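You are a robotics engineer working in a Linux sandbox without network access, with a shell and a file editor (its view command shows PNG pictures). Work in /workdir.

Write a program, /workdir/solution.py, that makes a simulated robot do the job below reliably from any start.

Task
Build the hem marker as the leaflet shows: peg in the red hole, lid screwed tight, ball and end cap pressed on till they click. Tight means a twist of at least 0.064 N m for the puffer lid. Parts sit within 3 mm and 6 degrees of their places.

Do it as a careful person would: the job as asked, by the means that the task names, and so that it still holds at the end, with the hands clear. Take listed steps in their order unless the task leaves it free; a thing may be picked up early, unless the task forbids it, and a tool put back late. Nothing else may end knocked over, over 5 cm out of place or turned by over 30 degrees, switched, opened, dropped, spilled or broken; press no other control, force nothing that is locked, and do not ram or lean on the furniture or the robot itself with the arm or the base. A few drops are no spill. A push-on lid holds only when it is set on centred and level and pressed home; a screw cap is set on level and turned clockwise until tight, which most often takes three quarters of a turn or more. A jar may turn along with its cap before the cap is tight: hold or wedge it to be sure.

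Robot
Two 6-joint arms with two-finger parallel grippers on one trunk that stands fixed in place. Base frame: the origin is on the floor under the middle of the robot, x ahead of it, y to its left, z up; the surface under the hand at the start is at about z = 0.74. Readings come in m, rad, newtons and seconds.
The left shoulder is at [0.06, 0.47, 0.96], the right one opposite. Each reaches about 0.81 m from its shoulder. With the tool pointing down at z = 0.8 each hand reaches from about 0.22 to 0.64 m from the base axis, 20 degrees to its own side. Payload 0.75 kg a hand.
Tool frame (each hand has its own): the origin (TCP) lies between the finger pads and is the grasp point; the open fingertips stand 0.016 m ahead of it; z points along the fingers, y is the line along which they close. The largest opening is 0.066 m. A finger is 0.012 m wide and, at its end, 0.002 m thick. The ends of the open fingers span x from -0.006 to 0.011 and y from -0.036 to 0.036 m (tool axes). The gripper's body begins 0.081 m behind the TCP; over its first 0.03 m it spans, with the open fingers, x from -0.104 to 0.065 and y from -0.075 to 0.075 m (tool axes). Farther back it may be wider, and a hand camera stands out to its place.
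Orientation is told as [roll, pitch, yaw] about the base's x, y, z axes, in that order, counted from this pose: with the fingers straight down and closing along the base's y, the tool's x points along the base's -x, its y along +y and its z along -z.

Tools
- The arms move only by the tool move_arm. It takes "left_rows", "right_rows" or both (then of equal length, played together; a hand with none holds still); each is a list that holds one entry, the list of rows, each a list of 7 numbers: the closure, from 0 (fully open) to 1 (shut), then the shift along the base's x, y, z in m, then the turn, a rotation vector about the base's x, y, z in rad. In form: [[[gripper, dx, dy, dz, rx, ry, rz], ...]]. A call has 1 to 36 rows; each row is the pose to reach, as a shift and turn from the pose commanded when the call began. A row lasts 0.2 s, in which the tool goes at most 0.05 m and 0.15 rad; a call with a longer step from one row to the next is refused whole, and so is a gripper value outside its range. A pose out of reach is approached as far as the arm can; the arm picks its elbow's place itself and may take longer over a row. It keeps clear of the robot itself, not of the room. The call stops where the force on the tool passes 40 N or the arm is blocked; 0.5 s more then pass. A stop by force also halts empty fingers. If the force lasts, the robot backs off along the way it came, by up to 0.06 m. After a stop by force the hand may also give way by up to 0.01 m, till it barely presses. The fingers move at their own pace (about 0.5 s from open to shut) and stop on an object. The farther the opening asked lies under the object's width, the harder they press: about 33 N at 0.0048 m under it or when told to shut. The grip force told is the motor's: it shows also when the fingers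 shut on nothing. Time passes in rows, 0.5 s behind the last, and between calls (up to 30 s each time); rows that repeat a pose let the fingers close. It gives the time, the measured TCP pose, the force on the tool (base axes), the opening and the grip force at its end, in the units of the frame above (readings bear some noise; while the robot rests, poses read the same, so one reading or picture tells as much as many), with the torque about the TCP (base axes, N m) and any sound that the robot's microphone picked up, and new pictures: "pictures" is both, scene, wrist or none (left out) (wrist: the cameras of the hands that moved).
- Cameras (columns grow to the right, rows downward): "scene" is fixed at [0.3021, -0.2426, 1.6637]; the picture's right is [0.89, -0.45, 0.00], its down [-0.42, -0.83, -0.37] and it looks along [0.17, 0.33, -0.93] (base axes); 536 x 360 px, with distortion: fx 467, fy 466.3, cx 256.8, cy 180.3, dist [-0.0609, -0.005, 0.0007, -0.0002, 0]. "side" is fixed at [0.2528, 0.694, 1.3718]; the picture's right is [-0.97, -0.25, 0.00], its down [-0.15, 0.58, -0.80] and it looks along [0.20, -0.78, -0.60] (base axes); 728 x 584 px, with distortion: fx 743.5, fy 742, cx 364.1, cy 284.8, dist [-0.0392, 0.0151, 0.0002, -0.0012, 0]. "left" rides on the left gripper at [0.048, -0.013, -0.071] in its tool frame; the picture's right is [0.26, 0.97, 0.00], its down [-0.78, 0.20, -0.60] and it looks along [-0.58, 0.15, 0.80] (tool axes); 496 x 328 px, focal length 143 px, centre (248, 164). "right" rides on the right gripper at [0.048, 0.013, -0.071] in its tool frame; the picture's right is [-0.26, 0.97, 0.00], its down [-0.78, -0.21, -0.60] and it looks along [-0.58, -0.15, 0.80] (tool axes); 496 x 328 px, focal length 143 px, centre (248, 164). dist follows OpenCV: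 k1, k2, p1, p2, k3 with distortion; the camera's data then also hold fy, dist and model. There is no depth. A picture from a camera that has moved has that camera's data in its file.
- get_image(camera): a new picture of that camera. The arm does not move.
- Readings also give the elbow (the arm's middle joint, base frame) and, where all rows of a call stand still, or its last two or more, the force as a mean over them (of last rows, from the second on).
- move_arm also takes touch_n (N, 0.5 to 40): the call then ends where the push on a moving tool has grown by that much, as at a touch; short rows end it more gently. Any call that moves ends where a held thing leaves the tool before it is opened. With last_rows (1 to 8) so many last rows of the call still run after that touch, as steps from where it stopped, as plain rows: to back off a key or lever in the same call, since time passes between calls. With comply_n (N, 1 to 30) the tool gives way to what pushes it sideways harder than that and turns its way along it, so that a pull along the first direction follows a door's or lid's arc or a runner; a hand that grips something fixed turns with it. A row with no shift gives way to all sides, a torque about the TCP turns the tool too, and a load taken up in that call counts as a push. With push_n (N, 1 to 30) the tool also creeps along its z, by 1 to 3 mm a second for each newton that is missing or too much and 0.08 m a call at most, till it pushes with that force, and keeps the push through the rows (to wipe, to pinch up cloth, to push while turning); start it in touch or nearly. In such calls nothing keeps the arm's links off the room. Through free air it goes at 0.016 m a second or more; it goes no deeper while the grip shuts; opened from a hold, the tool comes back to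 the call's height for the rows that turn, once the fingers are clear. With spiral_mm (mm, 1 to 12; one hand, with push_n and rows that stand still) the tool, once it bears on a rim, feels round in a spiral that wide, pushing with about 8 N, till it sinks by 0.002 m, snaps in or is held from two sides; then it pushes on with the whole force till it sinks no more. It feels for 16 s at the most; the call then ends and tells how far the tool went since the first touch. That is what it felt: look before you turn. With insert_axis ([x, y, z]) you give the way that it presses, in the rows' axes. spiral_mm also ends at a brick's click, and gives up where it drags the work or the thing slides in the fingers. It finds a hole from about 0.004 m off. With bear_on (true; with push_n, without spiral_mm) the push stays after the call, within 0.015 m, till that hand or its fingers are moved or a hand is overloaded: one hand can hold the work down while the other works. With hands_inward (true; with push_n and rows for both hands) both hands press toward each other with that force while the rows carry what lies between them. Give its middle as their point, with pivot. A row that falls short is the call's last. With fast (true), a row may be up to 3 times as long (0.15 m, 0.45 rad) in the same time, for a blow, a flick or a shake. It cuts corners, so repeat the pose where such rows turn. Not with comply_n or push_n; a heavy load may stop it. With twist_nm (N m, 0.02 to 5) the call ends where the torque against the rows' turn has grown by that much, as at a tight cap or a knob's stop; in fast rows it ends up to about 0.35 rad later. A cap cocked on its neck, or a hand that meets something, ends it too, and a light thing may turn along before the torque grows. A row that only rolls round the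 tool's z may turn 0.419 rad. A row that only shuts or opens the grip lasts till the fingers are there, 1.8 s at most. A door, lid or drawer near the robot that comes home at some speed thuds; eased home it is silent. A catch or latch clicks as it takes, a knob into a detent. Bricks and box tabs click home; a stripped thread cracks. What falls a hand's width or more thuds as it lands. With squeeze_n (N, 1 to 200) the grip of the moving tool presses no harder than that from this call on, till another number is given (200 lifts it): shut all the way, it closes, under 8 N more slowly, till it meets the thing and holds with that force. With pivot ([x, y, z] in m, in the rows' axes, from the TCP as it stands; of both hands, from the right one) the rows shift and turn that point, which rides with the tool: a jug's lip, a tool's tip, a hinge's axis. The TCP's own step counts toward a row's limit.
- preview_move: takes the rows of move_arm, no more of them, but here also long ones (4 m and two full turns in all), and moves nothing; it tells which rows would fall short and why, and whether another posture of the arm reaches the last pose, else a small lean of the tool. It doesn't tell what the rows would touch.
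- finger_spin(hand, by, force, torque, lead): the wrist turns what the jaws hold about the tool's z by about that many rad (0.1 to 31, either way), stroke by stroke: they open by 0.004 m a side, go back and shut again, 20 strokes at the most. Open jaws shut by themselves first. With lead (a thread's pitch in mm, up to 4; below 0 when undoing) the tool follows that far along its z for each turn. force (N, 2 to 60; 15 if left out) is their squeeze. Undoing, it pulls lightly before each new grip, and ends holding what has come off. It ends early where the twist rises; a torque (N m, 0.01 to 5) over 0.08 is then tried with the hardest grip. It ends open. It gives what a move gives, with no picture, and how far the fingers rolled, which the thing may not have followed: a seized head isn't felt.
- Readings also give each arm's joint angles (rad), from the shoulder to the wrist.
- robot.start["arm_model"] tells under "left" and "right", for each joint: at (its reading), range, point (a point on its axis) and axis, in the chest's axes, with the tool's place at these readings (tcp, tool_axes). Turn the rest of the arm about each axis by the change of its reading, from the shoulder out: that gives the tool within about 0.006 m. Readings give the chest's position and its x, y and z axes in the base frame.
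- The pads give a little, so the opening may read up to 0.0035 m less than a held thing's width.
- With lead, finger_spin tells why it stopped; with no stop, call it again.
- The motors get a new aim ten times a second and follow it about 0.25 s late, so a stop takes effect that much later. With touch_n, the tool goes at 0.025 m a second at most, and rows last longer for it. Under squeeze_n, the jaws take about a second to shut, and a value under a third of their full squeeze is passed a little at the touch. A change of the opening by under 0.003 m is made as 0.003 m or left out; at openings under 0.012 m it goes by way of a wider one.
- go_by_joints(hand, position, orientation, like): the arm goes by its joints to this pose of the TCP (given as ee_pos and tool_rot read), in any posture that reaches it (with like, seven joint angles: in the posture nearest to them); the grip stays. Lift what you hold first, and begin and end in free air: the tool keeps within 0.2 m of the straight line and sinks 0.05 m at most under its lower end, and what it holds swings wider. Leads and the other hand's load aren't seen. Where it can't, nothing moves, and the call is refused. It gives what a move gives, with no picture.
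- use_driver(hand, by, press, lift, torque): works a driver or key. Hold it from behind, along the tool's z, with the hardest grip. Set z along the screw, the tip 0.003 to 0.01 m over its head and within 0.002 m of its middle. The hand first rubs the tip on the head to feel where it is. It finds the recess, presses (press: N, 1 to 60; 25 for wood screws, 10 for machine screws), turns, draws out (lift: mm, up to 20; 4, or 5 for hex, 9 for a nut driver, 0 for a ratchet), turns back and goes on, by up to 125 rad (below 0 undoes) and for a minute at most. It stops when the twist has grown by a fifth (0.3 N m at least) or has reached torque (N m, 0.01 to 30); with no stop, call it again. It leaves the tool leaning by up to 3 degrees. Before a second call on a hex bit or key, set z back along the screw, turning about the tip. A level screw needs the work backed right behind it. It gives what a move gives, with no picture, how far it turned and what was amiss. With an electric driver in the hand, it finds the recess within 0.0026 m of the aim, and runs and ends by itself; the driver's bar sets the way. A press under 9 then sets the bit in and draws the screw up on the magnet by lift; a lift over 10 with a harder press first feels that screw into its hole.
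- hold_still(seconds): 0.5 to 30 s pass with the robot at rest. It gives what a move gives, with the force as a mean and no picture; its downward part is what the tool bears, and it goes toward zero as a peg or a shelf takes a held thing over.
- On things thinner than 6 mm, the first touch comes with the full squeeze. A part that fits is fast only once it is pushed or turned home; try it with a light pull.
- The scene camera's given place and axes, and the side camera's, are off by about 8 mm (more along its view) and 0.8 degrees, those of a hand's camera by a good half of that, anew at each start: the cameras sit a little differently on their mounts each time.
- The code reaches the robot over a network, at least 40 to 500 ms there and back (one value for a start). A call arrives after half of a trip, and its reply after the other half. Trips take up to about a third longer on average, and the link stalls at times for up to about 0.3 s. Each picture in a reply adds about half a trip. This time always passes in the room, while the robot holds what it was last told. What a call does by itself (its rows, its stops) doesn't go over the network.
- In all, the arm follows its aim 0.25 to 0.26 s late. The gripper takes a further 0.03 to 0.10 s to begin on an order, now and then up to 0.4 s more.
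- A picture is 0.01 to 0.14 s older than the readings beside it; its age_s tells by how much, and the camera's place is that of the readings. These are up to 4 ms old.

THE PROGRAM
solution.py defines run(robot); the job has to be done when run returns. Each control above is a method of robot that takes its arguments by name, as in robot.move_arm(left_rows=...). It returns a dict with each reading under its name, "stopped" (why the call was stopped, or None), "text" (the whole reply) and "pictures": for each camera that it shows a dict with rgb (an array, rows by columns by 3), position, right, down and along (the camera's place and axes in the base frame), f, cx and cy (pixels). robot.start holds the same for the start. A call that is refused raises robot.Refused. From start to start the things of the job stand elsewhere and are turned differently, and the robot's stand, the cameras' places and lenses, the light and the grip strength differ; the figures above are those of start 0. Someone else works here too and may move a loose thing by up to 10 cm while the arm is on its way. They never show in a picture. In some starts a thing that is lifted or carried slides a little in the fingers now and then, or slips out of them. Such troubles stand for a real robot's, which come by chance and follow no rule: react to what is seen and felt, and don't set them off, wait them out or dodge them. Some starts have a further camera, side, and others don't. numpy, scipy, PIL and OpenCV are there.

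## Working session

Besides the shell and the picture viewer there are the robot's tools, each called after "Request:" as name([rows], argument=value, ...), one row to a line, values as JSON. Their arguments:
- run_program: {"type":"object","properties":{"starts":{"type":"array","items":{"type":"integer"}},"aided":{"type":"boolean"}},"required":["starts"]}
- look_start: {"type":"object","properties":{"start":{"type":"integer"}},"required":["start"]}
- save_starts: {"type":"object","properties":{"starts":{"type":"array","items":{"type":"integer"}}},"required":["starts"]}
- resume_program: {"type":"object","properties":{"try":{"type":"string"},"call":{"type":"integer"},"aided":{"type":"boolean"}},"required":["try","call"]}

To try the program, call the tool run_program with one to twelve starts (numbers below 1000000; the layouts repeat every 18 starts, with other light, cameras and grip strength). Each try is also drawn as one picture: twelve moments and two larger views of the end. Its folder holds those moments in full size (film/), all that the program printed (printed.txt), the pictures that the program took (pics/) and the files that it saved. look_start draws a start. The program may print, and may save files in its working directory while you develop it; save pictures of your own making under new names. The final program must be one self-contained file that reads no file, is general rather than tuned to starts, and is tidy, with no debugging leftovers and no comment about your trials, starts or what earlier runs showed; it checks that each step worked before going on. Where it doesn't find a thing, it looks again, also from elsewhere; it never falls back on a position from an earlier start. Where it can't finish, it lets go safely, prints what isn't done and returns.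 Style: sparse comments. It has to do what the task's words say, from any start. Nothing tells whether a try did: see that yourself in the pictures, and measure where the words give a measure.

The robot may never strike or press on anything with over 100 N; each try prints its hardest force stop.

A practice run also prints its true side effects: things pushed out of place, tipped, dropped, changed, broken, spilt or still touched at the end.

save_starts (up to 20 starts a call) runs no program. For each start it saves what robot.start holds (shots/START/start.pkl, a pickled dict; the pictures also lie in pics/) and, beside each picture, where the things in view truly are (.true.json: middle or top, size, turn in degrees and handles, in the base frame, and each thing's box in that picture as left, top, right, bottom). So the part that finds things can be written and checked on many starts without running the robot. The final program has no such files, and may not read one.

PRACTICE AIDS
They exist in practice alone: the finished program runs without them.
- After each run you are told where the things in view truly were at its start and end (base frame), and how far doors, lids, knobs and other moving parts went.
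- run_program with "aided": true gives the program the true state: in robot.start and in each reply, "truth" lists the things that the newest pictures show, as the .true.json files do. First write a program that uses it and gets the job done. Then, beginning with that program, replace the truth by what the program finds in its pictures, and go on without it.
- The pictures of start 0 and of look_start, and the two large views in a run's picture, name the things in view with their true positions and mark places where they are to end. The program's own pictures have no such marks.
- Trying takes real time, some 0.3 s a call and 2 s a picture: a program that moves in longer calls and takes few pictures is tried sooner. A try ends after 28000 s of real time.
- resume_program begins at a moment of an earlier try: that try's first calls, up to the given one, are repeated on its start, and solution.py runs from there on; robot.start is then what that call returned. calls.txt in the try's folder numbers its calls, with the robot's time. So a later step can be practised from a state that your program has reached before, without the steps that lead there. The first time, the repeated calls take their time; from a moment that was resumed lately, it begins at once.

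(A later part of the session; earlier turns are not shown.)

Request:
run_program(starts=[120,121,122,123,124,125,126,127,128,129,130,131])

```text
start 120: the program ran to its end; ended at 1548 s after 697 calls; force stops 0; side effects: none; picture: runs/032_start120/film.png
truly, at the start (base frame, m): marker foot middle [0.541, 0.113, 0.76], turned 11.0 degrees; marker rule middle [0.429, 0.125, 0.76], turned -179.0 degrees; height peg middle [0.354, 0.151, 0.761], turned 2.0 degrees; marker slider middle [0.539, 0.219, 0.761], turned -20.0 degrees; chalk puffer middle [0.542, -0.056, 0.762], turned 125.0 degrees; chalk cartridge middle [0.418, -0.163, 0.762], turned -39.0 degrees; puffer lid middle [0.438, -0.075, 0.754], turned 66.0 degrees; puffer ball middle [0.587, -0.149, 0.759], turned -94.0 degrees; end cap middle [0.597, 0.286, 0.748], turned 66.0 degrees; rule rest middle [0.429, 0.129, 0.747], turned -89.0 degrees
truly, at the end (base frame, m): marker foot middle [0.535, 0.107, 0.76], turned -177.0 degrees; marker rule middle [0.554, 0.107, 0.845], turned -177.0 degrees; height peg middle [0.555, 0.111, 0.82], turned 15.0 degrees; marker slider middle [0.523, 0.105, 0.843], turned -178.0 degrees; chalk puffer middle [0.486, 0.103, 0.846], turned -178.0 degrees; chalk cartridge middle [0.496, 0.102, 0.854], turned -91.0 degrees; puffer lid middle [0.495, 0.103, 0.875], turned 67.0 degrees; puffer ball middle [0.495, 0.102, 0.906], turned 121.0 degrees; end cap middle [0.553, 0.105, 0.944], turned 121.0 degrees; model bodice middle [0.334, -0.445, 0.78], turned -90.0 degrees; satin sash middle [0.33, -0.53, 0.754], turned 90.0 degrees; neck finial middle [0.405, -0.505, 0.753], turned 90.0 degrees; neck ruff middle [0.345, -0.345, 0.745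], turned 90.0 degrees; large tulle tier middle [0.54, -0.545, 0.786], turned 90.0 degrees; model form foot middle [0.4, -0.705, 0.756], turned -90.0 degrees; largest tulle tier middle [0.53, -0.36, 0.796], turned 90.0 degrees
truly, parts that move: door lever turns from 0 (shut) to 40 (open) degrees: -0 at the start, -0 to -0 on the way, -0 at the end
no way to take the puffer
the hem marker is built

start 121: the program ran to its end; ended at 1473 s after 582 calls; force stops 0; side effects: none; picture: runs/032_start121/film.png
truly, at the start (base frame, m): marker foot middle [0.466, -0.093, 0.76], turned -85.0 degrees; marker rule middle [0.335, -0.069, 0.76], turned 173.0 degrees; height peg middle [0.355, 0.159, 0.761], turned -46.0 degrees; marker slider middle [0.462, 0.184, 0.761], turned 11.0 degrees; chalk puffer middle [0.371, -0.216, 0.762], turned -51.0 degrees; chalk cartridge middle [0.511, -0.244, 0.762], turned 162.0 degrees; puffer lid middle [0.454, -0.213, 0.754], turned -93.0 degrees; puffer ball middle [0.376, -0.305, 0.759], turned 130.0 degrees; end cap middle [0.393, 0.017, 0.748], turned 40.0 degrees; largest tulle tier middle [0.48, -0.46, 0.796], turned 90.0 degrees; neck ruff middle [0.295, -0.445, 0.745], turned 90.0 degrees; rule rest middle [0.336, -0.065, 0.747], turned -97.0 degrees; model bodice middle [0.284, -0.545, 0.78], turned -90.0 degrees; large tulle tier middle [0.49, -0.645, 0.786], turned 90.0 degrees; neck finial middle [0.355, -0.605, 0.753], turned 90.0 degrees; satin sash middle [0.28, -0.63, 0.754], turned 90.0 degrees
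truly, at the end (base frame, m): marker foot middle [0.466, -0.092, 0.76], turned -85.0 degrees; marker rule middle [0.466, -0.074, 0.845], turned -85.0 degrees; height peg middle [0.461, -0.074, 0.82], turned -70.0 degrees; marker slider middle [0.468, -0.105, 0.843], turned -85.0 degrees; chalk puffer middle [0.472, -0.142, 0.846], turned -85.0 degrees; chalk cartridge middle [0.472, -0.133, 0.854], turned 174.0 degrees; puffer lid middle [0.472, -0.133, 0.875], turned -137.0 degrees; puffer ball middle [0.472, -0.134, 0.906], turned 94.0 degrees; end cap middle [0.467, -0.075, 0.944], turned 99.0 degrees; model bodice middle [0.284, -0.545, 0.78], turned -90.0 degrees; neck ruff middle [0.295, -0.445, 0.745], turned 90.0 degrees; neck finial middle [0.355, -0.605, 0.753], turned 90.0 degrees; satin sash middle [0.28, -0.63, 0.754], turned 90.0 degrees; largest tulle tier middle [0.48, -0.46, 0.796], turned 90.0 degrees; large tulle tier middle [0.49, -0.645, 0.786], turned 90.0 degrees; model form foot middle [0.35, -0.805, 0.756], turned -90.0 degrees
truly, parts that move: door lever turns from 0 (shut) to 40 (open) degrees: -0 at the start, -0 to -0 on the way, -0 at the end; door turns from 0 (shut) to 100 (open) degrees: 0 at the start, 0 to 0 on the way, 0 at the end
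the hem marker is built

start 122: the program ran to its end; ended at 1804 s after 637 calls; force stops 0; side effects: none; picture: runs/032_start122/film.png
truly, at the start (base frame, m): marker foot middle [0.456, -0.064, 0.76], turned 92.0 degrees; marker rule middle [0.35, -0.091, 0.76], turned -172.0 degrees; height peg middle [0.368, -0.23, 0.761], turned -39.0 degrees; marker slider middle [0.397, 0.077, 0.761], turned -85.0 degrees; chalk puffer middle [0.508, -0.275, 0.762], turned 52.0 degrees; chalk cartridge middle [0.433, -0.315, 0.762], turned 39.0 degrees; puffer lid middle [0.507, -0.194, 0.754], turned 81.0 degrees; puffer ball middle [0.623, -0.335, 0.759], turned -30.0 degrees; end cap middle [0.49, 0.102, 0.748], turned -13.0 degrees; rule rest middle [0.35, -0.087, 0.747], turned -82.0 degrees; neck ruff middle [0.295, -0.495, 0.745], turned 90.0 degrees; largest tulle tier middle [0.48, -0.51, 0.796], turned 90.0 degrees; hem marker leaflet middle [0.682, -0.065, 0.873], turned -90.0 degrees; model bodice middle [0.284, -0.595, 0.78], turned -90.0 degrees; neck finial middle [0.355, -0.655, 0.753], turned 90.0 degrees
truly, at the end (base frame, m): marker foot middle [0.457, -0.087, 0.76], turned -76.0 degrees; marker rule middle [0.453, -0.068, 0.845], turned -76.0 degrees; height peg middle [0.449, -0.069, 0.82], turned 102.0 degrees; marker slider middle [0.461, -0.099, 0.843], turned -76.0 degrees; chalk puffer middle [0.47, -0.135, 0.846], turned -76.0 degrees; chalk cartridge middle [0.468, -0.126, 0.854], turned -82.0 degrees; puffer lid middle [0.469, -0.126, 0.875], turned 72.0 degrees; puffer ball middle [0.47, -0.126, 0.906], turned 163.0 degrees; end cap middle [0.455, -0.069, 0.944], turned -62.0 degrees; model bodice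 middle [0.284, -0.595, 0.78], turned -90.0 degrees; neck ruff middle [0.295, -0.495, 0.745], turned 90.0 degrees; largest tulle tier middle [0.48, -0.51, 0.796], turned 90.0 degrees; neck finial middle [0.355, -0.655, 0.753], turned 90.0 degrees; satin sash middle [0.28, -0.68, 0.754], turned 90.0 degrees; large tulle tier middle [0.49, -0.695, 0.786], turned 90.0 degrees
truly, parts that move: door lever turns from 0 (shut) to 40 (open) degrees: -0 at the start, -0 to -0 on the way, -0 at the end; door turns from 0 (shut) to 100 (open) degrees: 0 at the start, 0 to 0 on the way, 0 at the end
the hem marker is built

start 123: the program ran to its end; ended at 1346 s after 572 calls; force stops 0; side effects: none; picture: runs/032_start123/film.png
truly, at the start (base frame, m): marker foot middle [0.57, 0.053, 0.76], turned -85.0 degrees; marker rule middle [0.432, 0.055, 0.76], turned 167.0 degrees; height peg middle [0.593, -0.08, 0.761], turned 37.0 degrees; marker slider middle [0.543, 0.189, 0.761], turned 177.0 degrees; chalk puffer middle [0.431, 0.294, 0.762], turned -73.0 degrees; chalk cartridge middle [0.364, -0.11, 0.762], turned -77.0 degrees; puffer lid middle [0.404, 0.212, 0.754], turned 164.0 degrees; puffer ball middle [0.46, -0.093, 0.759], turned 150.0 degrees; end cap middle [0.593, 0.301, 0.748], turned -2.0 degrees; rule rest middle [0.433, 0.059, 0.747], turned -103.0 degrees; neck ruff middle [0.345, -0.345, 0.745], turned 90.0 degrees; largest tulle tier middle [0.53, -0.36, 0.796], turned 90.0 degrees; hem marker leaflet middle [0.732, 0.085, 0.873], turned -90.0 degrees; model bodice middle [0.334, -0.445, 0.78], turned -90.0 degrees
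truly, at the end (base frame, m): marker foot middle [0.549, 0.098, 0.76], turned -162.0 degrees; marker rule middle [0.568, 0.102, 0.845], turned -162.0 degrees; height peg middle [0.567, 0.107, 0.82], turned 0.0 degrees; marker slider middle [0.538, 0.093, 0.843], turned -162.0 degrees; chalk puffer middle [0.502, 0.081, 0.846], turned -162.0 degrees; chalk cartridge middle [0.511, 0.083, 0.854], turned -67.0 degrees; puffer lid middle [0.511, 0.083, 0.875], turned 35.0 degrees; puffer ball middle [0.511, 0.083, 0.906], turned 122.0 degrees; end cap middle [0.567, 0.101, 0.944], turned 61.0 degrees; model bodice middle [0.334, -0.445, 0.78], turned -90.0 degrees; satin sash middle [0.33, -0.53, 0.754], turned 90.0 degrees; neck finial middle [0.405, -0.505, 0.753], turned 90.0 degrees; neck ruff middle [0.345, -0.345, 0.745], turned 90.0 degrees; large tulle tier middle [0.54, -0.545, 0.786], turned 90.0 degrees; largest tulle tier middle [0.53, -0.36, 0.796], turned 90.0 degrees; model form foot middle [0.4, -0.705, 0.756], turned -90.0 degrees
the hem marker is built

start 124: the program ran to its end; ended at 1427 s after 563 calls; force stops 0; side effects: none; picture: runs/032_start124/film.png
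truly, at the start (base frame, m): marker foot middle [0.545, -0.114, 0.76], turned -66.0 degrees; marker rule middle [0.407, -0.077, 0.76], turned 178.0 degrees; height peg middle [0.423, 0.102, 0.761], turned 47.0 degrees; marker slider middle [0.527, 0.102, 0.761], turned 133.0 degrees; chalk puffer middle [0.453, -0.306, 0.762], turned -80.0 degrees; chalk cartridge middle [0.452, -0.085, 0.762], turned 90.0 degrees; puffer lid middle [0.571, -0.258, 0.754], turned -18.0 degrees; puffer ball middle [0.645, -0.313, 0.759], turned 156.0 degrees; end cap middle [0.457, -0.001, 0.748], turned -162.0 degrees; rule rest middle [0.407, -0.073, 0.747], turned -92.0 degrees; largest tulle tier middle [0.53, -0.51, 0.796], turned 90.0 degrees; neck ruff middle [0.345, -0.495, 0.745], turned 90.0 degrees; model bodice middle [0.334, -0.595, 0.78], turned -90.0 degrees; neck finial middle [0.405, -0.655, 0.753], turned 90.0 degrees; hem marker leaflet middle [0.733, -0.049, 0.873], turned -88.0 degrees
truly, at the end (base frame, m): marker foot middle [0.508, -0.151, 0.76], turned -117.0 degrees; marker rule middle [0.517, -0.135, 0.845], turned -117.0 degrees; height peg middle [0.514, -0.132, 0.82], turned 77.0 degrees; marker slider middle [0.503, -0.163, 0.843], turned -117.0 degrees; chalk puffer middle [0.486, -0.197, 0.846], turned -117.0 degrees; chalk cartridge middle [0.492, -0.188, 0.854], turned 133.0 degrees; puffer lid middle [0.491, -0.188, 0.875], turned -5.0 degrees; puffer ball middle [0.491, -0.19, 0.906], turned 172.0 degrees; end cap middle [0.518, -0.137, 0.944], turned -155.0 degrees; model bodice middle [0.334, -0.595, 0.78], turned -90.0 degrees; neck ruff middle [0.345, -0.495, 0.745], turned 90.0 degrees; satin sash middle [0.33, -0.68, 0.754], turned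 90.0 degrees; largest tulle tier middle [0.53, -0.51, 0.796], turned 90.0 degrees; neck finial middle [0.405, -0.655, 0.753], turned 90.0 degrees; large tulle tier middle [0.54, -0.695, 0.786], turned 90.0 degrees
truly, parts that move: door lever turns from 0 (shut) to 40 (open) degrees: -0 at the start, -0 to -0 on the way, -0 at the end; door turns from 0 (shut) to 100 (open) degrees: 0 at the start, 0 to 0 on the way, 0 at the end
the hem marker is built

start 125: the program ran to its end; ended at 1355 s after 601 calls; force stops 0; side effects: none; picture: runs/032_start125/film.png
truly, at the start (base frame, m): marker foot middle [0.523, 0.07, 0.76], turned -94.0 degrees; marker rule middle [0.404, 0.173, 0.76], turned 153.0 degrees; height peg middle [0.37, 0.322, 0.761], turned -95.0 degrees; marker slider middle [0.56, 0.304, 0.761], turned 61.0 degrees; chalk puffer middle [0.573, -0.135, 0.762], turned 95.0 degrees; chalk cartridge middle [0.535, -0.076, 0.762], turned -72.0 degrees; puffer lid middle [0.474, -0.068, 0.754], turned -58.0 degrees; puffer ball middle [0.397, -0.035, 0.759], turned 140.0 degrees; end cap middle [0.57, 0.206, 0.748], turned 53.0 degrees; rule rest middle [0.406, 0.177, 0.747], turned -117.0 degrees; neck ruff middle [0.345, -0.345, 0.745], turned 90.0 degrees
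truly, at the end (base frame, m): marker foot middle [0.48, 0.067, 0.76], turned -165.0 degrees; marker rule middle [0.498, 0.071, 0.845], turned -165.0 degrees; height peg middle [0.498, 0.075, 0.82], turned 12.0 degrees; marker slider middle [0.468, 0.062, 0.843], turned -165.0 degrees; chalk puffer middle [0.432, 0.052, 0.846], turned -165.0 degrees; chalk cartridge middle [0.441, 0.054, 0.854], turned -12.0 degrees; puffer lid middle [0.441, 0.054, 0.875], turned -89.0 degrees; puffer ball middle [0.441, 0.053, 0.906], turned 165.0 degrees; end cap middle [0.497, 0.069, 0.944], turned 33.0 degrees; model bodice middle [0.334, -0.445, 0.78], turned -90.0 degrees; satin sash middle [0.33, -0.53, 0.754], turned 90.0 degrees; neck finial middle [0.405, -0.505, 0.753], turned 90.0 degrees; neck ruff middle [0.345, -0.345, 0.745], turned 90.0 degrees; large tulle tier middle [0.54, -0.545, 0.786], turned 90.0 degrees; largest tulle tier middle [0.53, -0.36, 0.796], turned 90.0 degrees; model form foot middle [0.4, -0.705, 0.756], turned -90.0 degrees
truly, parts that move: door lever turns from 0 (shut) to 40 (open) degrees: -0 at the start, -0 to -0 on the way, -0 at the end
the puffer is not where it was
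the hem marker is built

start 126: the program ran to its end; ended at 1919 s after 691 calls; force stops 0; side effects: none; picture: runs/032_start126/film.png
truly, at the start (base frame, m): marker foot middle [0.58, 0.006, 0.76], turned 53.0 degrees; marker rule middle [0.462, 0.04, 0.76], turned 177.0 degrees; height peg middle [0.415, 0.131, 0.761], turned -68.0 degrees; marker slider middle [0.492, 0.254, 0.761], turned 103.0 degrees; chalk puffer middle [0.538, -0.156, 0.762], turned 80.0 degrees; chalk cartridge middle [0.595, -0.197, 0.762], turned -84.0 degrees; puffer lid middle [0.455, -0.163, 0.754], turned -57.0 degrees; puffer ball middle [0.624, -0.123, 0.759], turned 22.0 degrees; end cap middle [0.641, 0.141, 0.748], turned 65.0 degrees; neck ruff middle [0.395, -0.395, 0.745], turned 90.0 degrees; rule rest middle [0.463, 0.044, 0.747], turned -93.0 degrees; largest tulle tier middle [0.58, -0.41, 0.796], turned 90.0 degrees; model bodice middle [0.384, -0.495, 0.78], turned -90.0 degrees; neck finial middle [0.455, -0.555, 0.753], turned 90.0 degrees; satin sash middle [0.38, -0.58, 0.754], turned 90.0 degrees
truly, at the end (base frame, m): marker foot middle [0.541, -0.028, 0.76], turned -92.0 degrees; marker rule middle [0.543, -0.01, 0.845], turned -92.0 degrees; height peg middle [0.539, -0.009, 0.82], turned -93.0 degrees; marker slider middle [0.542, -0.041, 0.843], turned -92.0 degrees; chalk puffer middle [0.541, -0.078, 0.846], turned -91.0 degrees; chalk cartridge middle [0.542, -0.069, 0.854], turned -116.0 degrees; puffer lid middle [0.542, -0.068, 0.875], turned -134.0 degrees; puffer ball middle [0.543, -0.069, 0.906], turned 58.0 degrees; end cap middle [0.544, -0.011, 0.944], turned 56.0 degrees; model bodice middle [0.384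, -0.495, 0.78], turned -90.0 degrees; satin sash middle [0.38, -0.58, 0.754], turned 90.0 degrees; neck ruff middle [0.395, -0.395, 0.745], turned 90.0 degrees; neck finial middle [0.455, -0.555, 0.753], turned 90.0 degrees; largest tulle tier middle [0.58, -0.41, 0.796], turned 90.0 degrees; large tulle tier middle [0.59, -0.595, 0.786], turned 90.0 degrees; model form foot middle [0.45, -0.755, 0.756], turned -90.0 degrees
truly, parts that move: door lever turns from 0 (shut) to 40 (open) degrees: -0 at the start, -0 to -0 on the way, -0 at the end
the peg is not where it was
the hem marker is built

start 127: the program ran to its end; ended at 1399 s after 556 calls; force stops 0; side effects: none; picture: runs/032_start127/film.png
truly, at the start (base frame, m): marker foot middle [0.484, 0.044, 0.76], turned -60.0 degrees; marker rule middle [0.324, 0.097, 0.76], turned -180.0 degrees; height peg middle [0.393, 0.273, 0.761], turned 26.0 degrees; marker slider middle [0.469, 0.192, 0.761], turned -35.0 degrees; chalk puffer middle [0.421, -0.132, 0.762], turned 152.0 degrees; chalk cartridge middle [0.505, -0.085, 0.762], turned 79.0 degrees; puffer lid middle [0.514, -0.217, 0.754], turned -175.0 degrees; puffer ball middle [0.444, -0.213, 0.759], turned 160.0 degrees; end cap middle [0.355, -0.109, 0.748], turned -77.0 degrees; rule rest middle [0.324, 0.101, 0.747], turned -90.0 degrees; largest tulle tier middle [0.48, -0.41, 0.796], turned 90.0 degrees; neck ruff middle [0.295, -0.395, 0.745], turned 90.0 degrees; model bodice middle [0.284, -0.495, 0.78], turned -90.0 degrees; hem marker leaflet middle [0.67, 0.027, 0.873], turned -90.0 degrees; neck finial middle [0.355, -0.555, 0.753], turned 90.0 degrees
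truly, at the end (base frame, m): marker foot middle [0.42, 0.022, 0.76], turned -122.0 degrees; marker rule middle [0.431, 0.038, 0.845], turned -122.0 degrees; height peg middle [0.427, 0.04, 0.82], turned -114.0 degrees; marker slider middle [0.414, 0.011, 0.843], turned -122.0 degrees; chalk puffer middle [0.395, -0.021, 0.846], turned -122.0 degrees; chalk cartridge middle [0.4, -0.013, 0.854], turned 9.0 degrees; puffer lid middle [0.401, -0.013, 0.875], turned 109.0 degrees; puffer ball middle [0.401, -0.014, 0.906], turned 102.0 degrees; end cap middle [0.431, 0.036, 0.944], turned -125.0 degrees; model bodice middle [0.284, -0.495, 0.78], turned -90.0 degrees; satin sash middle [0.28, -0.58, 0.754], turned 90.0 degrees; neck finial middle [0.355, -0.555, 0.753], turned 90.0 degrees; neck ruff middle [0.295, -0.395, 0.745], turned 90.0 degrees; largest tulle tier middle [0.48, -0.41, 0.796], turned 90.0 degrees; large tulle tier middle [0.49, -0.595, 0.786], turned 90.0 degrees; model form foot middle [0.35, -0.755, 0.756], turned -90.0 degrees
truly, parts that move: door lever turns from 0 (shut) to 40 (open) degrees: -0 at the start, -0 to -0 on the way, -0 at the end
the puffer is not where it was
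the hem marker is built

start 128: the program ran to its end; ended at 1760 s after 620 calls; force stops 0; side effects: none; picture: runs/032_start128/film.png
truly, at the start (base frame, m): marker foot middle [0.482, 0.087, 0.76], turned -107.0 degrees; marker rule middle [0.327, 0.002, 0.76], turned -175.0 degrees; height peg middle [0.409, 0.191, 0.761], turned -67.0 degrees; marker slider middle [0.473, 0.246, 0.761], turned 116.0 degrees; chalk puffer middle [0.349, -0.185, 0.762], turned -25.0 degrees; chalk cartridge middle [0.427, -0.226, 0.762], turned 79.0 degrees; puffer lid middle [0.543, -0.033, 0.754], turned 116.0 degrees; puffer ball middle [0.4, -0.098, 0.759], turned 49.0 degrees; end cap middle [0.497, -0.144, 0.748], turned 81.0 degrees; rule rest middle [0.327, 0.006, 0.747], turned -85.0 degrees; neck ruff middle [0.295, -0.395, 0.745], turned 90.0 degrees; largest tulle tier middle [0.48, -0.41, 0.796], turned 90.0 degrees
truly, at the end (base frame, m): marker foot middle [0.468, 0.035, 0.76], turned 177.0 degrees; marker rule middle [0.487, 0.033, 0.845], turned 177.0 degrees; height peg middle [0.488, 0.037, 0.82], turned 177.0 degrees; marker slider middle [0.455, 0.035, 0.843], turned 177.0 degrees; chalk puffer middle [0.418, 0.036, 0.846], turned 177.0 degrees; chalk cartridge middle [0.427, 0.035, 0.854], turned 156.0 degrees; puffer lid middle [0.427, 0.035, 0.875], turned 65.0 degrees; puffer ball middle [0.426, 0.035, 0.906], turned 101.0 degrees; end cap middle [0.485, 0.032, 0.944], turned 21.0 degrees; model bodice middle [0.284, -0.495, 0.78], turned -90.0 degrees; satin sash middle [0.28, -0.58, 0.754], turned 90.0 degrees; neck finial middle [0.355, -0.555, 0.753], turned 90.0 degrees; neck ruff middle [0.295, -0.395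, 0.745], turned 90.0 degrees; largest tulle tier middle [0.48, -0.41, 0.796], turned 90.0 degrees; large tulle tier middle [0.49, -0.595, 0.786], turned 90.0 degrees; model form foot middle [0.35, -0.755, 0.756], turned -90.0 degrees
the foot is not where it was
no way to go on with the rule
the hem marker is built

start 129: the program ran to its end; ended at 1437 s after 570 calls; force stops 0; side effects: none; picture: runs/032_start129/film.png
truly, at the start (base frame, m): marker foot middle [0.522, -0.013, 0.76], turned -94.0 degrees; marker rule middle [0.366, 0.027, 0.76], turned 179.0 degrees; height peg middle [0.432, 0.007, 0.761], turned 70.0 degrees; marker slider middle [0.473, 0.228, 0.761], turned 164.0 degrees; chalk puffer middle [0.488, 0.098, 0.762], turned -81.0 degrees; chalk cartridge middle [0.424, 0.075, 0.762], turned -26.0 degrees; puffer lid middle [0.462, -0.223, 0.754], turned -161.0 degrees; puffer ball middle [0.53, -0.14, 0.759], turned -110.0 degrees; end cap middle [0.314, 0.053, 0.748], turned 70.0 degrees; largest tulle tier middle [0.48, -0.41, 0.796], turned 90.0 degrees; rule rest middle [0.366, 0.031, 0.747], turned -91.0 degrees; neck ruff middle [0.295, -0.395, 0.745], turned 90.0 degrees; model bodice middle [0.284, -0.495, 0.78], turned -90.0 degrees; hem marker leaflet middle [0.682, 0.035, 0.873], turned -90.0 degrees; neck finial middle [0.355, -0.555, 0.753], turned 90.0 degrees; large tulle tier middle [0.49, -0.595, 0.786], turned 90.0 degrees
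truly, at the end (base frame, m): marker foot middle [0.522, -0.013, 0.76], turned -94.0 degrees; marker rule middle [0.524, 0.006, 0.845], turned -94.0 degrees; height peg middle [0.52, 0.007, 0.82], turned 90.0 degrees; marker slider middle [0.522, -0.025, 0.843], turned -94.0 degrees; chalk puffer middle [0.52, -0.063, 0.846], turned -94.0 degrees; chalk cartridge middle [0.522, -0.054, 0.854], turned 40.0 degrees; puffer lid middle [0.521, -0.054, 0.875], turned -126.0 degrees; puffer ball middle [0.522, -0.055, 0.906], turned -180.0 degrees; end cap middle [0.525, 0.004, 0.944], turned 130.0 degrees; model bodice middle [0.284, -0.495, 0.78], turned -90.0 degrees; satin sash middle [0.28, -0.58, 0.754], turned 90.0 degrees; neck finial middle [0.355, -0.555, 0.753], turned 90.0 degrees; neck ruff middle [0.295, -0.395, 0.745], turned 90.0 degrees; largest tulle tier middle [0.48, -0.41, 0.796], turned 90.0 degrees; large tulle tier middle [0.49, -0.595, 0.786], turned 90.0 degrees; model form foot middle [0.35, -0.755, 0.756], turned -90.0 degrees
truly, parts that move: door lever turns from 0 (shut) to 40 (open) degrees: -0 at the start, -0 to -0 on the way, -0 at the end
the hem marker is built

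start 130: the program ran to its end; ended at 1399 s after 614 calls; force stops 0; side effects: none; picture: runs/032_start130/film.png
truly, at the start (base frame, m): marker foot middle [0.48, 0.117, 0.76], turned 10.0 degrees; marker rule middle [0.363, -0.016, 0.76], turned -180.0 degrees; height peg middle [0.531, 0.224, 0.761], turned 34.0 degrees; marker slider middle [0.387, 0.247, 0.761], turned 163.0 degrees; chalk puffer middle [0.487, -0.183, 0.762], turned 120.0 degrees; chalk cartridge middle [0.452, -0.094, 0.762], turned 157.0 degrees; puffer lid middle [0.508, -0.106, 0.754], turned 177.0 degrees; puffer ball middle [0.501, -0.001, 0.759], turned 59.0 degrees; end cap middle [0.376, 0.169, 0.748], turned 27.0 degrees; rule rest middle [0.363, -0.012, 0.747], turned -90.0 degrees; hem marker leaflet middle [0.67, 0.032, 0.873], turned -89.0 degrees; neck ruff middle [0.295, -0.395, 0.745], turned 90.0 degrees; largest tulle tier middle [0.48, -0.41, 0.796], turned 90.0 degrees
truly, at the end (base frame, m): marker foot middle [0.461, 0.074, 0.76], turned -162.0 degrees; marker rule middle [0.479, 0.078, 0.845], turned -162.0 degrees; height peg middle [0.478, 0.083, 0.82], turned -178.0 degrees; marker slider middle [0.449, 0.069, 0.843], turned -162.0 degrees; chalk puffer middle [0.413, 0.057, 0.846], turned -162.0 degrees; chalk cartridge middle [0.422, 0.059, 0.854], turned -129.0 degrees; puffer lid middle [0.423, 0.059, 0.875], turned -104.0 degrees; puffer ball middle [0.422, 0.059, 0.906], turned 162.0 degrees; end cap middle [0.478, 0.077, 0.944], turned -179.0 degrees; model bodice middle [0.284, -0.495, 0.78], turned -90.0 degrees; satin sash middle [0.28, -0.58, 0.754], turned 90.0 degrees; neck finial middle [0.355, -0.555, 0.753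], turned 90.0 degrees; neck ruff middle [0.295, -0.395, 0.745], turned 90.0 degrees; largest tulle tier middle [0.48, -0.41, 0.796], turned 90.0 degrees; large tulle tier middle [0.49, -0.595, 0.786], turned 90.0 degrees; model form foot middle [0.35, -0.755, 0.756], turned -90.0 degrees
truly, parts that move: door lever turns from 0 (shut) to 40 (open) degrees: -0 at the start, -0 to -0 on the way, -0 at the end
the hem marker is built

start 131: the program ran to its end; ended at 1335 s after 549 calls; force stops 0; side effects: none; picture: runs/032_start131/film.png
truly, at the start (base frame, m): marker foot middle [0.498, -0.063, 0.76], turned -87.0 degrees; marker rule middle [0.332, 0.004, 0.76], turned -179.0 degrees; height peg middle [0.359, 0.172, 0.761], turned -3.0 degrees; marker slider middle [0.408, 0.091, 0.761], turned -60.0 degrees; chalk puffer middle [0.435, -0.257, 0.762], turned 35.0 degrees; chalk cartridge middle [0.399, -0.009, 0.762], turned 13.0 degrees; puffer lid middle [0.51, -0.265, 0.754], turned 30.0 degrees; puffer ball middle [0.513, -0.185, 0.759], turned -165.0 degrees; end cap middle [0.523, 0.067, 0.748], turned -134.0 degrees; rule rest middle [0.332, 0.008, 0.747], turned -89.0 degrees; largest tulle tier middle [0.48, -0.51, 0.796], turned 90.0 degrees; neck ruff middle [0.295, -0.495, 0.745], turned 90.0 degrees; hem marker leaflet middle [0.686, -0.079, 0.873], turned -90.0 degrees
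truly, at the end (base frame, m): marker foot middle [0.499, -0.063, 0.76], turned -87.0 degrees; marker rule middle [0.499, -0.044, 0.845], turned -87.0 degrees; height peg middle [0.495, -0.043, 0.82], turned 89.0 degrees; marker slider middle [0.5, -0.075, 0.843], turned -87.0 degrees; chalk puffer middle [0.503, -0.113, 0.846], turned -87.0 degrees; chalk cartridge middle [0.504, -0.103, 0.854], turned 47.0 degrees; puffer lid middle [0.503, -0.103, 0.875], turned -18.0 degrees; puffer ball middle [0.504, -0.104, 0.906], turned 93.0 degrees; end cap middle [0.5, -0.045, 0.944], turned -115.0 degrees; model bodice middle [0.284, -0.595, 0.78], turned -90.0 degrees; neck ruff middle [0.295, -0.495, 0.745], turned 90.0 degrees; largest tulle tier middle [0.48, -0.51, 0.796], turned 90.0 degrees; neck finial middle [0.355, -0.655, 0.753], turned 90.0 degrees; satin sash middle [0.28, -0.68, 0.754], turned 90.0 degrees; large tulle tier middle [0.49, -0.695, 0.786], turned 90.0 degrees
truly, parts that move: door lever turns from 0 (shut) to 40 (open) degrees: -0 at the start, -0 to -0 on the way, -0 at the end; door turns from 0 (shut) to 100 (open) degrees: 0 at the start, 0 to 0 on the way, 0 at the end
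the hem marker is built
```

View /workdir/runs/032_start130/film.png

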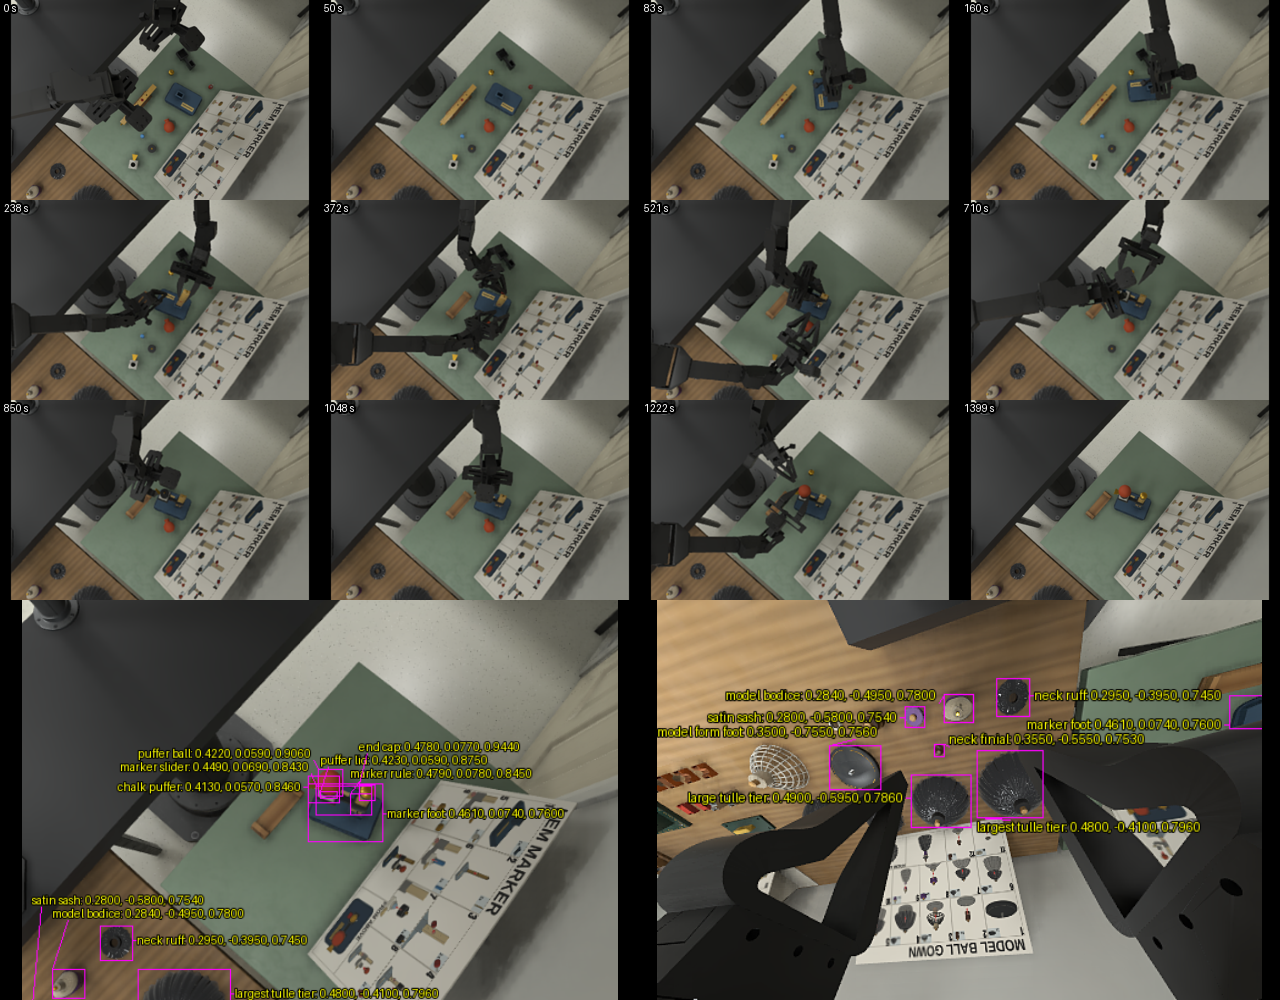

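```bash
cd /workdir; ls runs/032_start130 runs/032_start130/film; tail -5 runs/032_start130/calls.txt
```

```text
runs/032_start130:
calls.txt
film
film.png
pics
printed.txt
solution.py

runs/032_start130/film:
00_0s.png
01_50s.png
02_83s.png
03_160s.png
04_238s.png
05_372s.png
06_521s.png
07_710s.png
08_850s.png
09_1048s.png
10_1222s.png
11_1399s.png
610 1389.9 s move_arm
611 1390.0 s get_image
612 1391.8 s move_arm
613 1399.2 s move_arm
614 1399.3 s get_image
```

```bash
cd /workdir; wc -l src/*.py; cat src/k_fitting.py
```

```text
   249 src/a_geometry.py
   191 src/b_shapes.py
   256 src/c_vision.py
    91 src/d_kinematics.py
   230 src/e_belief.py
   121 src/f_arm.py
   140 src/g_planning.py
   446 src/h_workshop.py
   286 src/i_choices.py
   287 src/j_skills.py
   238 src/k_fitting.py
  2535 total


# ---------------------------------------------------------------- fitting

class Fitting:
    """Puts a held part into its place while the other hand watches."""

    def __init__(self, shop, arm, mate, spin):
        self.shop, self.arm, self.mate, self.spin = shop, arm, mate, spin
        self.part, self.host, self.eyes = shop.parts[mate.name], shop.parts[mate.host], []
        self.site = self.host.world()

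    def way(self):
        return (self.host.world() @ self.mate.home)[:3, :3] @ self.mate.way

    def tip(self):
        return apply(self.part.world(), self.mate.tip)

    def out(self):
        return (apply(self.host.world() @ self.mate.home, self.mate.tip) - self.tip()) @ self.way()

    def pose(self, out):
        return self.host.world() @ self.mate.pose(out) @ self.spin

    def tool(self, out):
        return self.pose(out) @ inv(self.part.T)

    def watch(self):
        foot = self.shop.parts['foot']
        foot.loosen(foot.sliding(0.3, 0.2))
        self.shop.check_hold(self.arm, *self.eyes)
        if not self.host.placed() or norm(gap(self.site, self.host.world()) * np.repeat([1, 0.08], 3)) > 0.02:
            raise Trouble(f'the {self.host.name} is not where it was')

    def feed(self, out, radius, force, rows=32):
        """Brings the part to a depth on its line, its tip circling and pushing as told."""
        arm, hand, now, k = self.arm, self.arm.hand, self.out(), np.arange(1, rows + 1)
        if arm.adrift:
            self.shop.relax(arm)
        poses = [shifted(blend(hand.T, self.tool(now), onto), self.way() * (now - out) * along)
                 for onto, along in zip(ramp(k, 0, 4), ease(rows))]
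        phase = 0.8 * k + self.shop.rng.uniform(0, 2 * np.pi)
        radii = radius * np.sin(np.pi * k / rows)[:, None]
        circling = radii * np.c_[np.cos(phase), np.sin(phase)] @ self.part.world()[:3, :2].T
        aims = arm.aims_along(hand.follow(poses) + circling @ arm.sway(self.tip()).T)
        lead = np.outer(ramp(np.r_[0, k], 2, 6), arm.lead(force * self.way(), self.tip()))
        self.shop.play(arm, aims + lead, free=False)

    def approach(self):
        shop, arm, depth, eye = self.shop, self.arm, self.mate.depth, self.shop.other(self.arm)
        shop.park(eye)
        shop.travel(arm, self.tool(depth + 0.02))
        self.watch()
        lookout = shop.choose_lookout(arm, self.mate, self.spin)
        if lookout is not None:
            shop.travel(eye, lookout, FULL_WIDTH)
            self.eyes = [eye.side]
            self.watch()

    def enter(self):
        depth = self.mate.depth
        for _ in range(4):
            self.shop.glide(self.arm, self.tool(depth + 5 * MM))
            self.watch()
            for radius, force in ((1.6, 1.0), (2.6, 1.5), (3.6, 2.0)):
                self.feed(min(depth - 0.5 * MM, self.out()), radius * MM, force)
                if self.entered():
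                    break
            self.watch()
            if self.entered():
                return
        self.back_out('does not go in')

    def sink(self):
        goal, stalls = self.mate.drop, 0
        while self.out() > goal + 1.5 * MM and stalls < 3:
            before = self.out()
            step = min(before - goal, 0.025 / (1 + stalls))
            self.feed(before - step, (0.6 + 0.5 * stalls) * MM, 1.0 + stalls, 20)
            self.watch()
            stalls += before - self.out() < max(0.3 * step, 1.5 * MM)

    def press(self):
        shop, arm = self.shop, self.arm
        shop.relax(arm)
        rest = arm.aim
        for force in range(6, 28, 3):
            if shop.lean(arm, rest + arm.lead(force * self.way(), self.tip()))['stopped'] or self.part.clicked:
                break
        if not arm.adrift:
            shop.lean(arm, rest + arm.lead(3 * self.way(), self.tip()))
        shop.relax(arm)
        if not self.part.clicked:
            self.back_out('does not click')
        self.watch()

    def back_out(self, why):
        self.shop.glide(self.arm, shifted(self.arm.hand.T, self.way() * (self.out() - self.mate.depth - 0.02)), free=False)
        raise Trouble(f'the {self.part.name} {why}')

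    def release(self):
        shop, arm, part, left = self.shop, self.arm, self.part, max(self.out(), 0)
        if arm.held:
            shop.relax(arm)
            shop.let_go(arm)
        part.attach(self.host)
        part.known, part.T = True, self.mate.pose(left) @ self.spin
        shop.parts['peg'].rocked |= part.rides_on(shop.parts['slider']) or part.name == 'cap'
        shop.withdraw(arm, arm.grasp.width + 9 * MM)
        if not self.inspect():
            raise Trouble(f'the {part.name} is not home')

    def inspect(self):
        """Sees whether the part that was let go has stayed, and tells whether it is home."""
        part, mate = self.part, self.mate
        left, rest = max(self.out(), 0), mate.drop * (part.name == 'lid')
        part.T = mate.slump @ mate.pose((left + rest) / 2) @ self.spin
        span, axes = abs(left - rest) / 2 / MM, part.world()[:3, :3]
        pivot = apply(part.world(), EZ * mate.play[2] * MM)
        part.loosen(part.play((0.4, 0.4, 1.5 + min(span, 5)), mate.play[1], axes, pivot), afresh=True)
        if self.shop.verify(part, part.play((1, 1, 4 + span), 3, axes, part.centre()), self.arm.side, *self.eyes) < 0.35:
            part.attach(None)
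            part.known, part.lying = False, None
            raise Trouble(f'the {part.name} did not stay in its place')
        if self.out() > rest + 2.5 * MM or mate.clicks and not part.clicked:
            return False
        part.seat, part.done = (mate.slump @ mate.pose(rest) @ self.spin, *mate.play), part.name != 'lid'
        part.twists = []
        part.rattle(0.3)
        return True

    def entered(self):
        astray = norm(gap(self.pose(self.out()), self.part.world())[:3])
        return self.out() < self.mate.depth - 2.5 * MM and astray < 8 * MM

    def carry_out(self):
        try:
            if not self.entered():
                self.approach()
                self.enter()
            self.sink()
            if self.mate.clicks and not self.part.clicked:
                self.press()
        except Trouble:
            if not self.entered():
                raise
        self.release()


class Screwing:
    """Turns the lid on its thread, stroke by stroke, with a grip that slips once the lid is tight."""
    THREAD, STEP, TWIST = 4 * np.pi, 13 * DEG, 0.07

    def __init__(self, shop, mate):
        self.shop, self.mate, self.lid = shop, mate, shop.parts[mate.name]
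        cost, self.arm, self.grasp, self.start, self.span = shop.choose_stroke(self.lid.kind.grasps)
        self.wide = self.grasp.width + 10 * MM
        shop.require(cost, 'turn the lid')

    def tool(self, angle):
        return self.lid.world() @ about(2, self.start - angle) @ self.grasp.T

    def angle(self):
        return self.span / 2 - gap(self.tool(self.span / 2) @ inv(self.grasp.T), self.arm.hand.T @ inv(self.grasp.T))[5]

    def out(self):
        return (self.lid.T - self.mate.home)[2, 3]

    def sweep(self, end, force=0.0, **options):
        if self.arm.adrift:
            self.shop.relax(self.arm)
        arm, begin = self.arm, self.angle()
        rows, astray = int(abs(end - begin) / 0.09) + 3, gap(self.tool(begin), arm.hand.T)
        poses = [nudge(self.tool(begin + (end - begin) * along), astray * (1 - along)) for along in ease(rows)]
        lead = np.outer(ramp(np.arange(rows + 1), 0, 3), arm.lead(-force * EZ, self.lid.centre()))
        return self.shop.play(arm, arm.aims_along(arm.hand.follow(poses)) + lead, free=False, **options)

    def left(self):
        """The angle still to go by the strokes so far; below zero once the grip should slip."""
        return self.THREAD - sum(angle for angle, _ in self.lid.twists)

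    def gripped(self):
        return abs(self.arm.width + MM - self.grasp.width) < 3 * MM

    def stroke(self):
        """Grips, turns and lets go. At the thread's end it goes by small steps and notes the twist after each."""
        shop, arm, lid = self.shop, self.arm, self.lid
        shop.look(arm.side)
        shop.glide(arm, self.tool(0), free=False)
        shop.grip(arm, 0, squeeze_n=13 if self.left() > -1 else 18)
        if not self.gripped():
            shop.withdraw(arm, self.wide)
            raise Trouble('the grip on the lid missed')
        goal = 0
        while goal < self.span and self.gripped() and not self.tight():
            begin, left = self.angle(), max(self.left(), 0)
            goal = min(goal + left + self.STEP, self.span)
            reply = self.sweep(goal, 1.0, twist_nm=2 * self.TWIST)
            lid.twists.append((self.angle() - begin, np.inf if reply['stopped'] else reply[arm.side + '_wrist_torque'][2]))
            down = -EZ * self.mate.drop * min(self.angle() - begin, left) / self.THREAD
            lid.T, lid.seat = shifted(lid.T, down), (shifted(lid.seat[0], down), *lid.seat[1:])
        shop.grip(arm, self.wide, squeeze_n=200)

    def tight(self):
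        """Whether the lid is down, and has twice needed a twist beyond that of running on or has long ceased to follow."""
        if self.left() > 0 or self.out() > 1.5 * MM:
            return False
        angles, twists = np.array(self.lid.twists).T
        home = np.cumsum(angles) > self.THREAD
        running = np.median(twists[~home & np.isfinite(twists)].tolist() or [np.inf])
        return (twists[home] >= running + self.TWIST).sum() >= 2 or self.left() < -self.THREAD / 2

    def carry_out(self):
        """Makes two strokes; after more, the peg may have crept out too far."""
        shop, arm = self.shop, self.arm
        shop.park(shop.other(arm))
        shop.travel(arm, self.tool(0) @ at(0, 0, -40), self.wide)
        shop.look(arm.side)
        shop.glide(arm, self.tool(0), free=False)
        shop.parts['peg'].rocked = True
        self.stroke()
        if not self.tight():
            self.sweep(0)
            self.stroke()
        shop.withdraw(arm, self.wide)
        self.lid.done = self.tight()
        if not self.lid.done and self.left() < -self.THREAD / 2:
            raise Trouble('the lid does not get tight')


def run(robot):
    shop = Fitter(robot)
    try:
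        shop.build()
    except (Trouble, robot.Refused) as trouble:
        print(trouble)
    finally:
        shop.finish()
```

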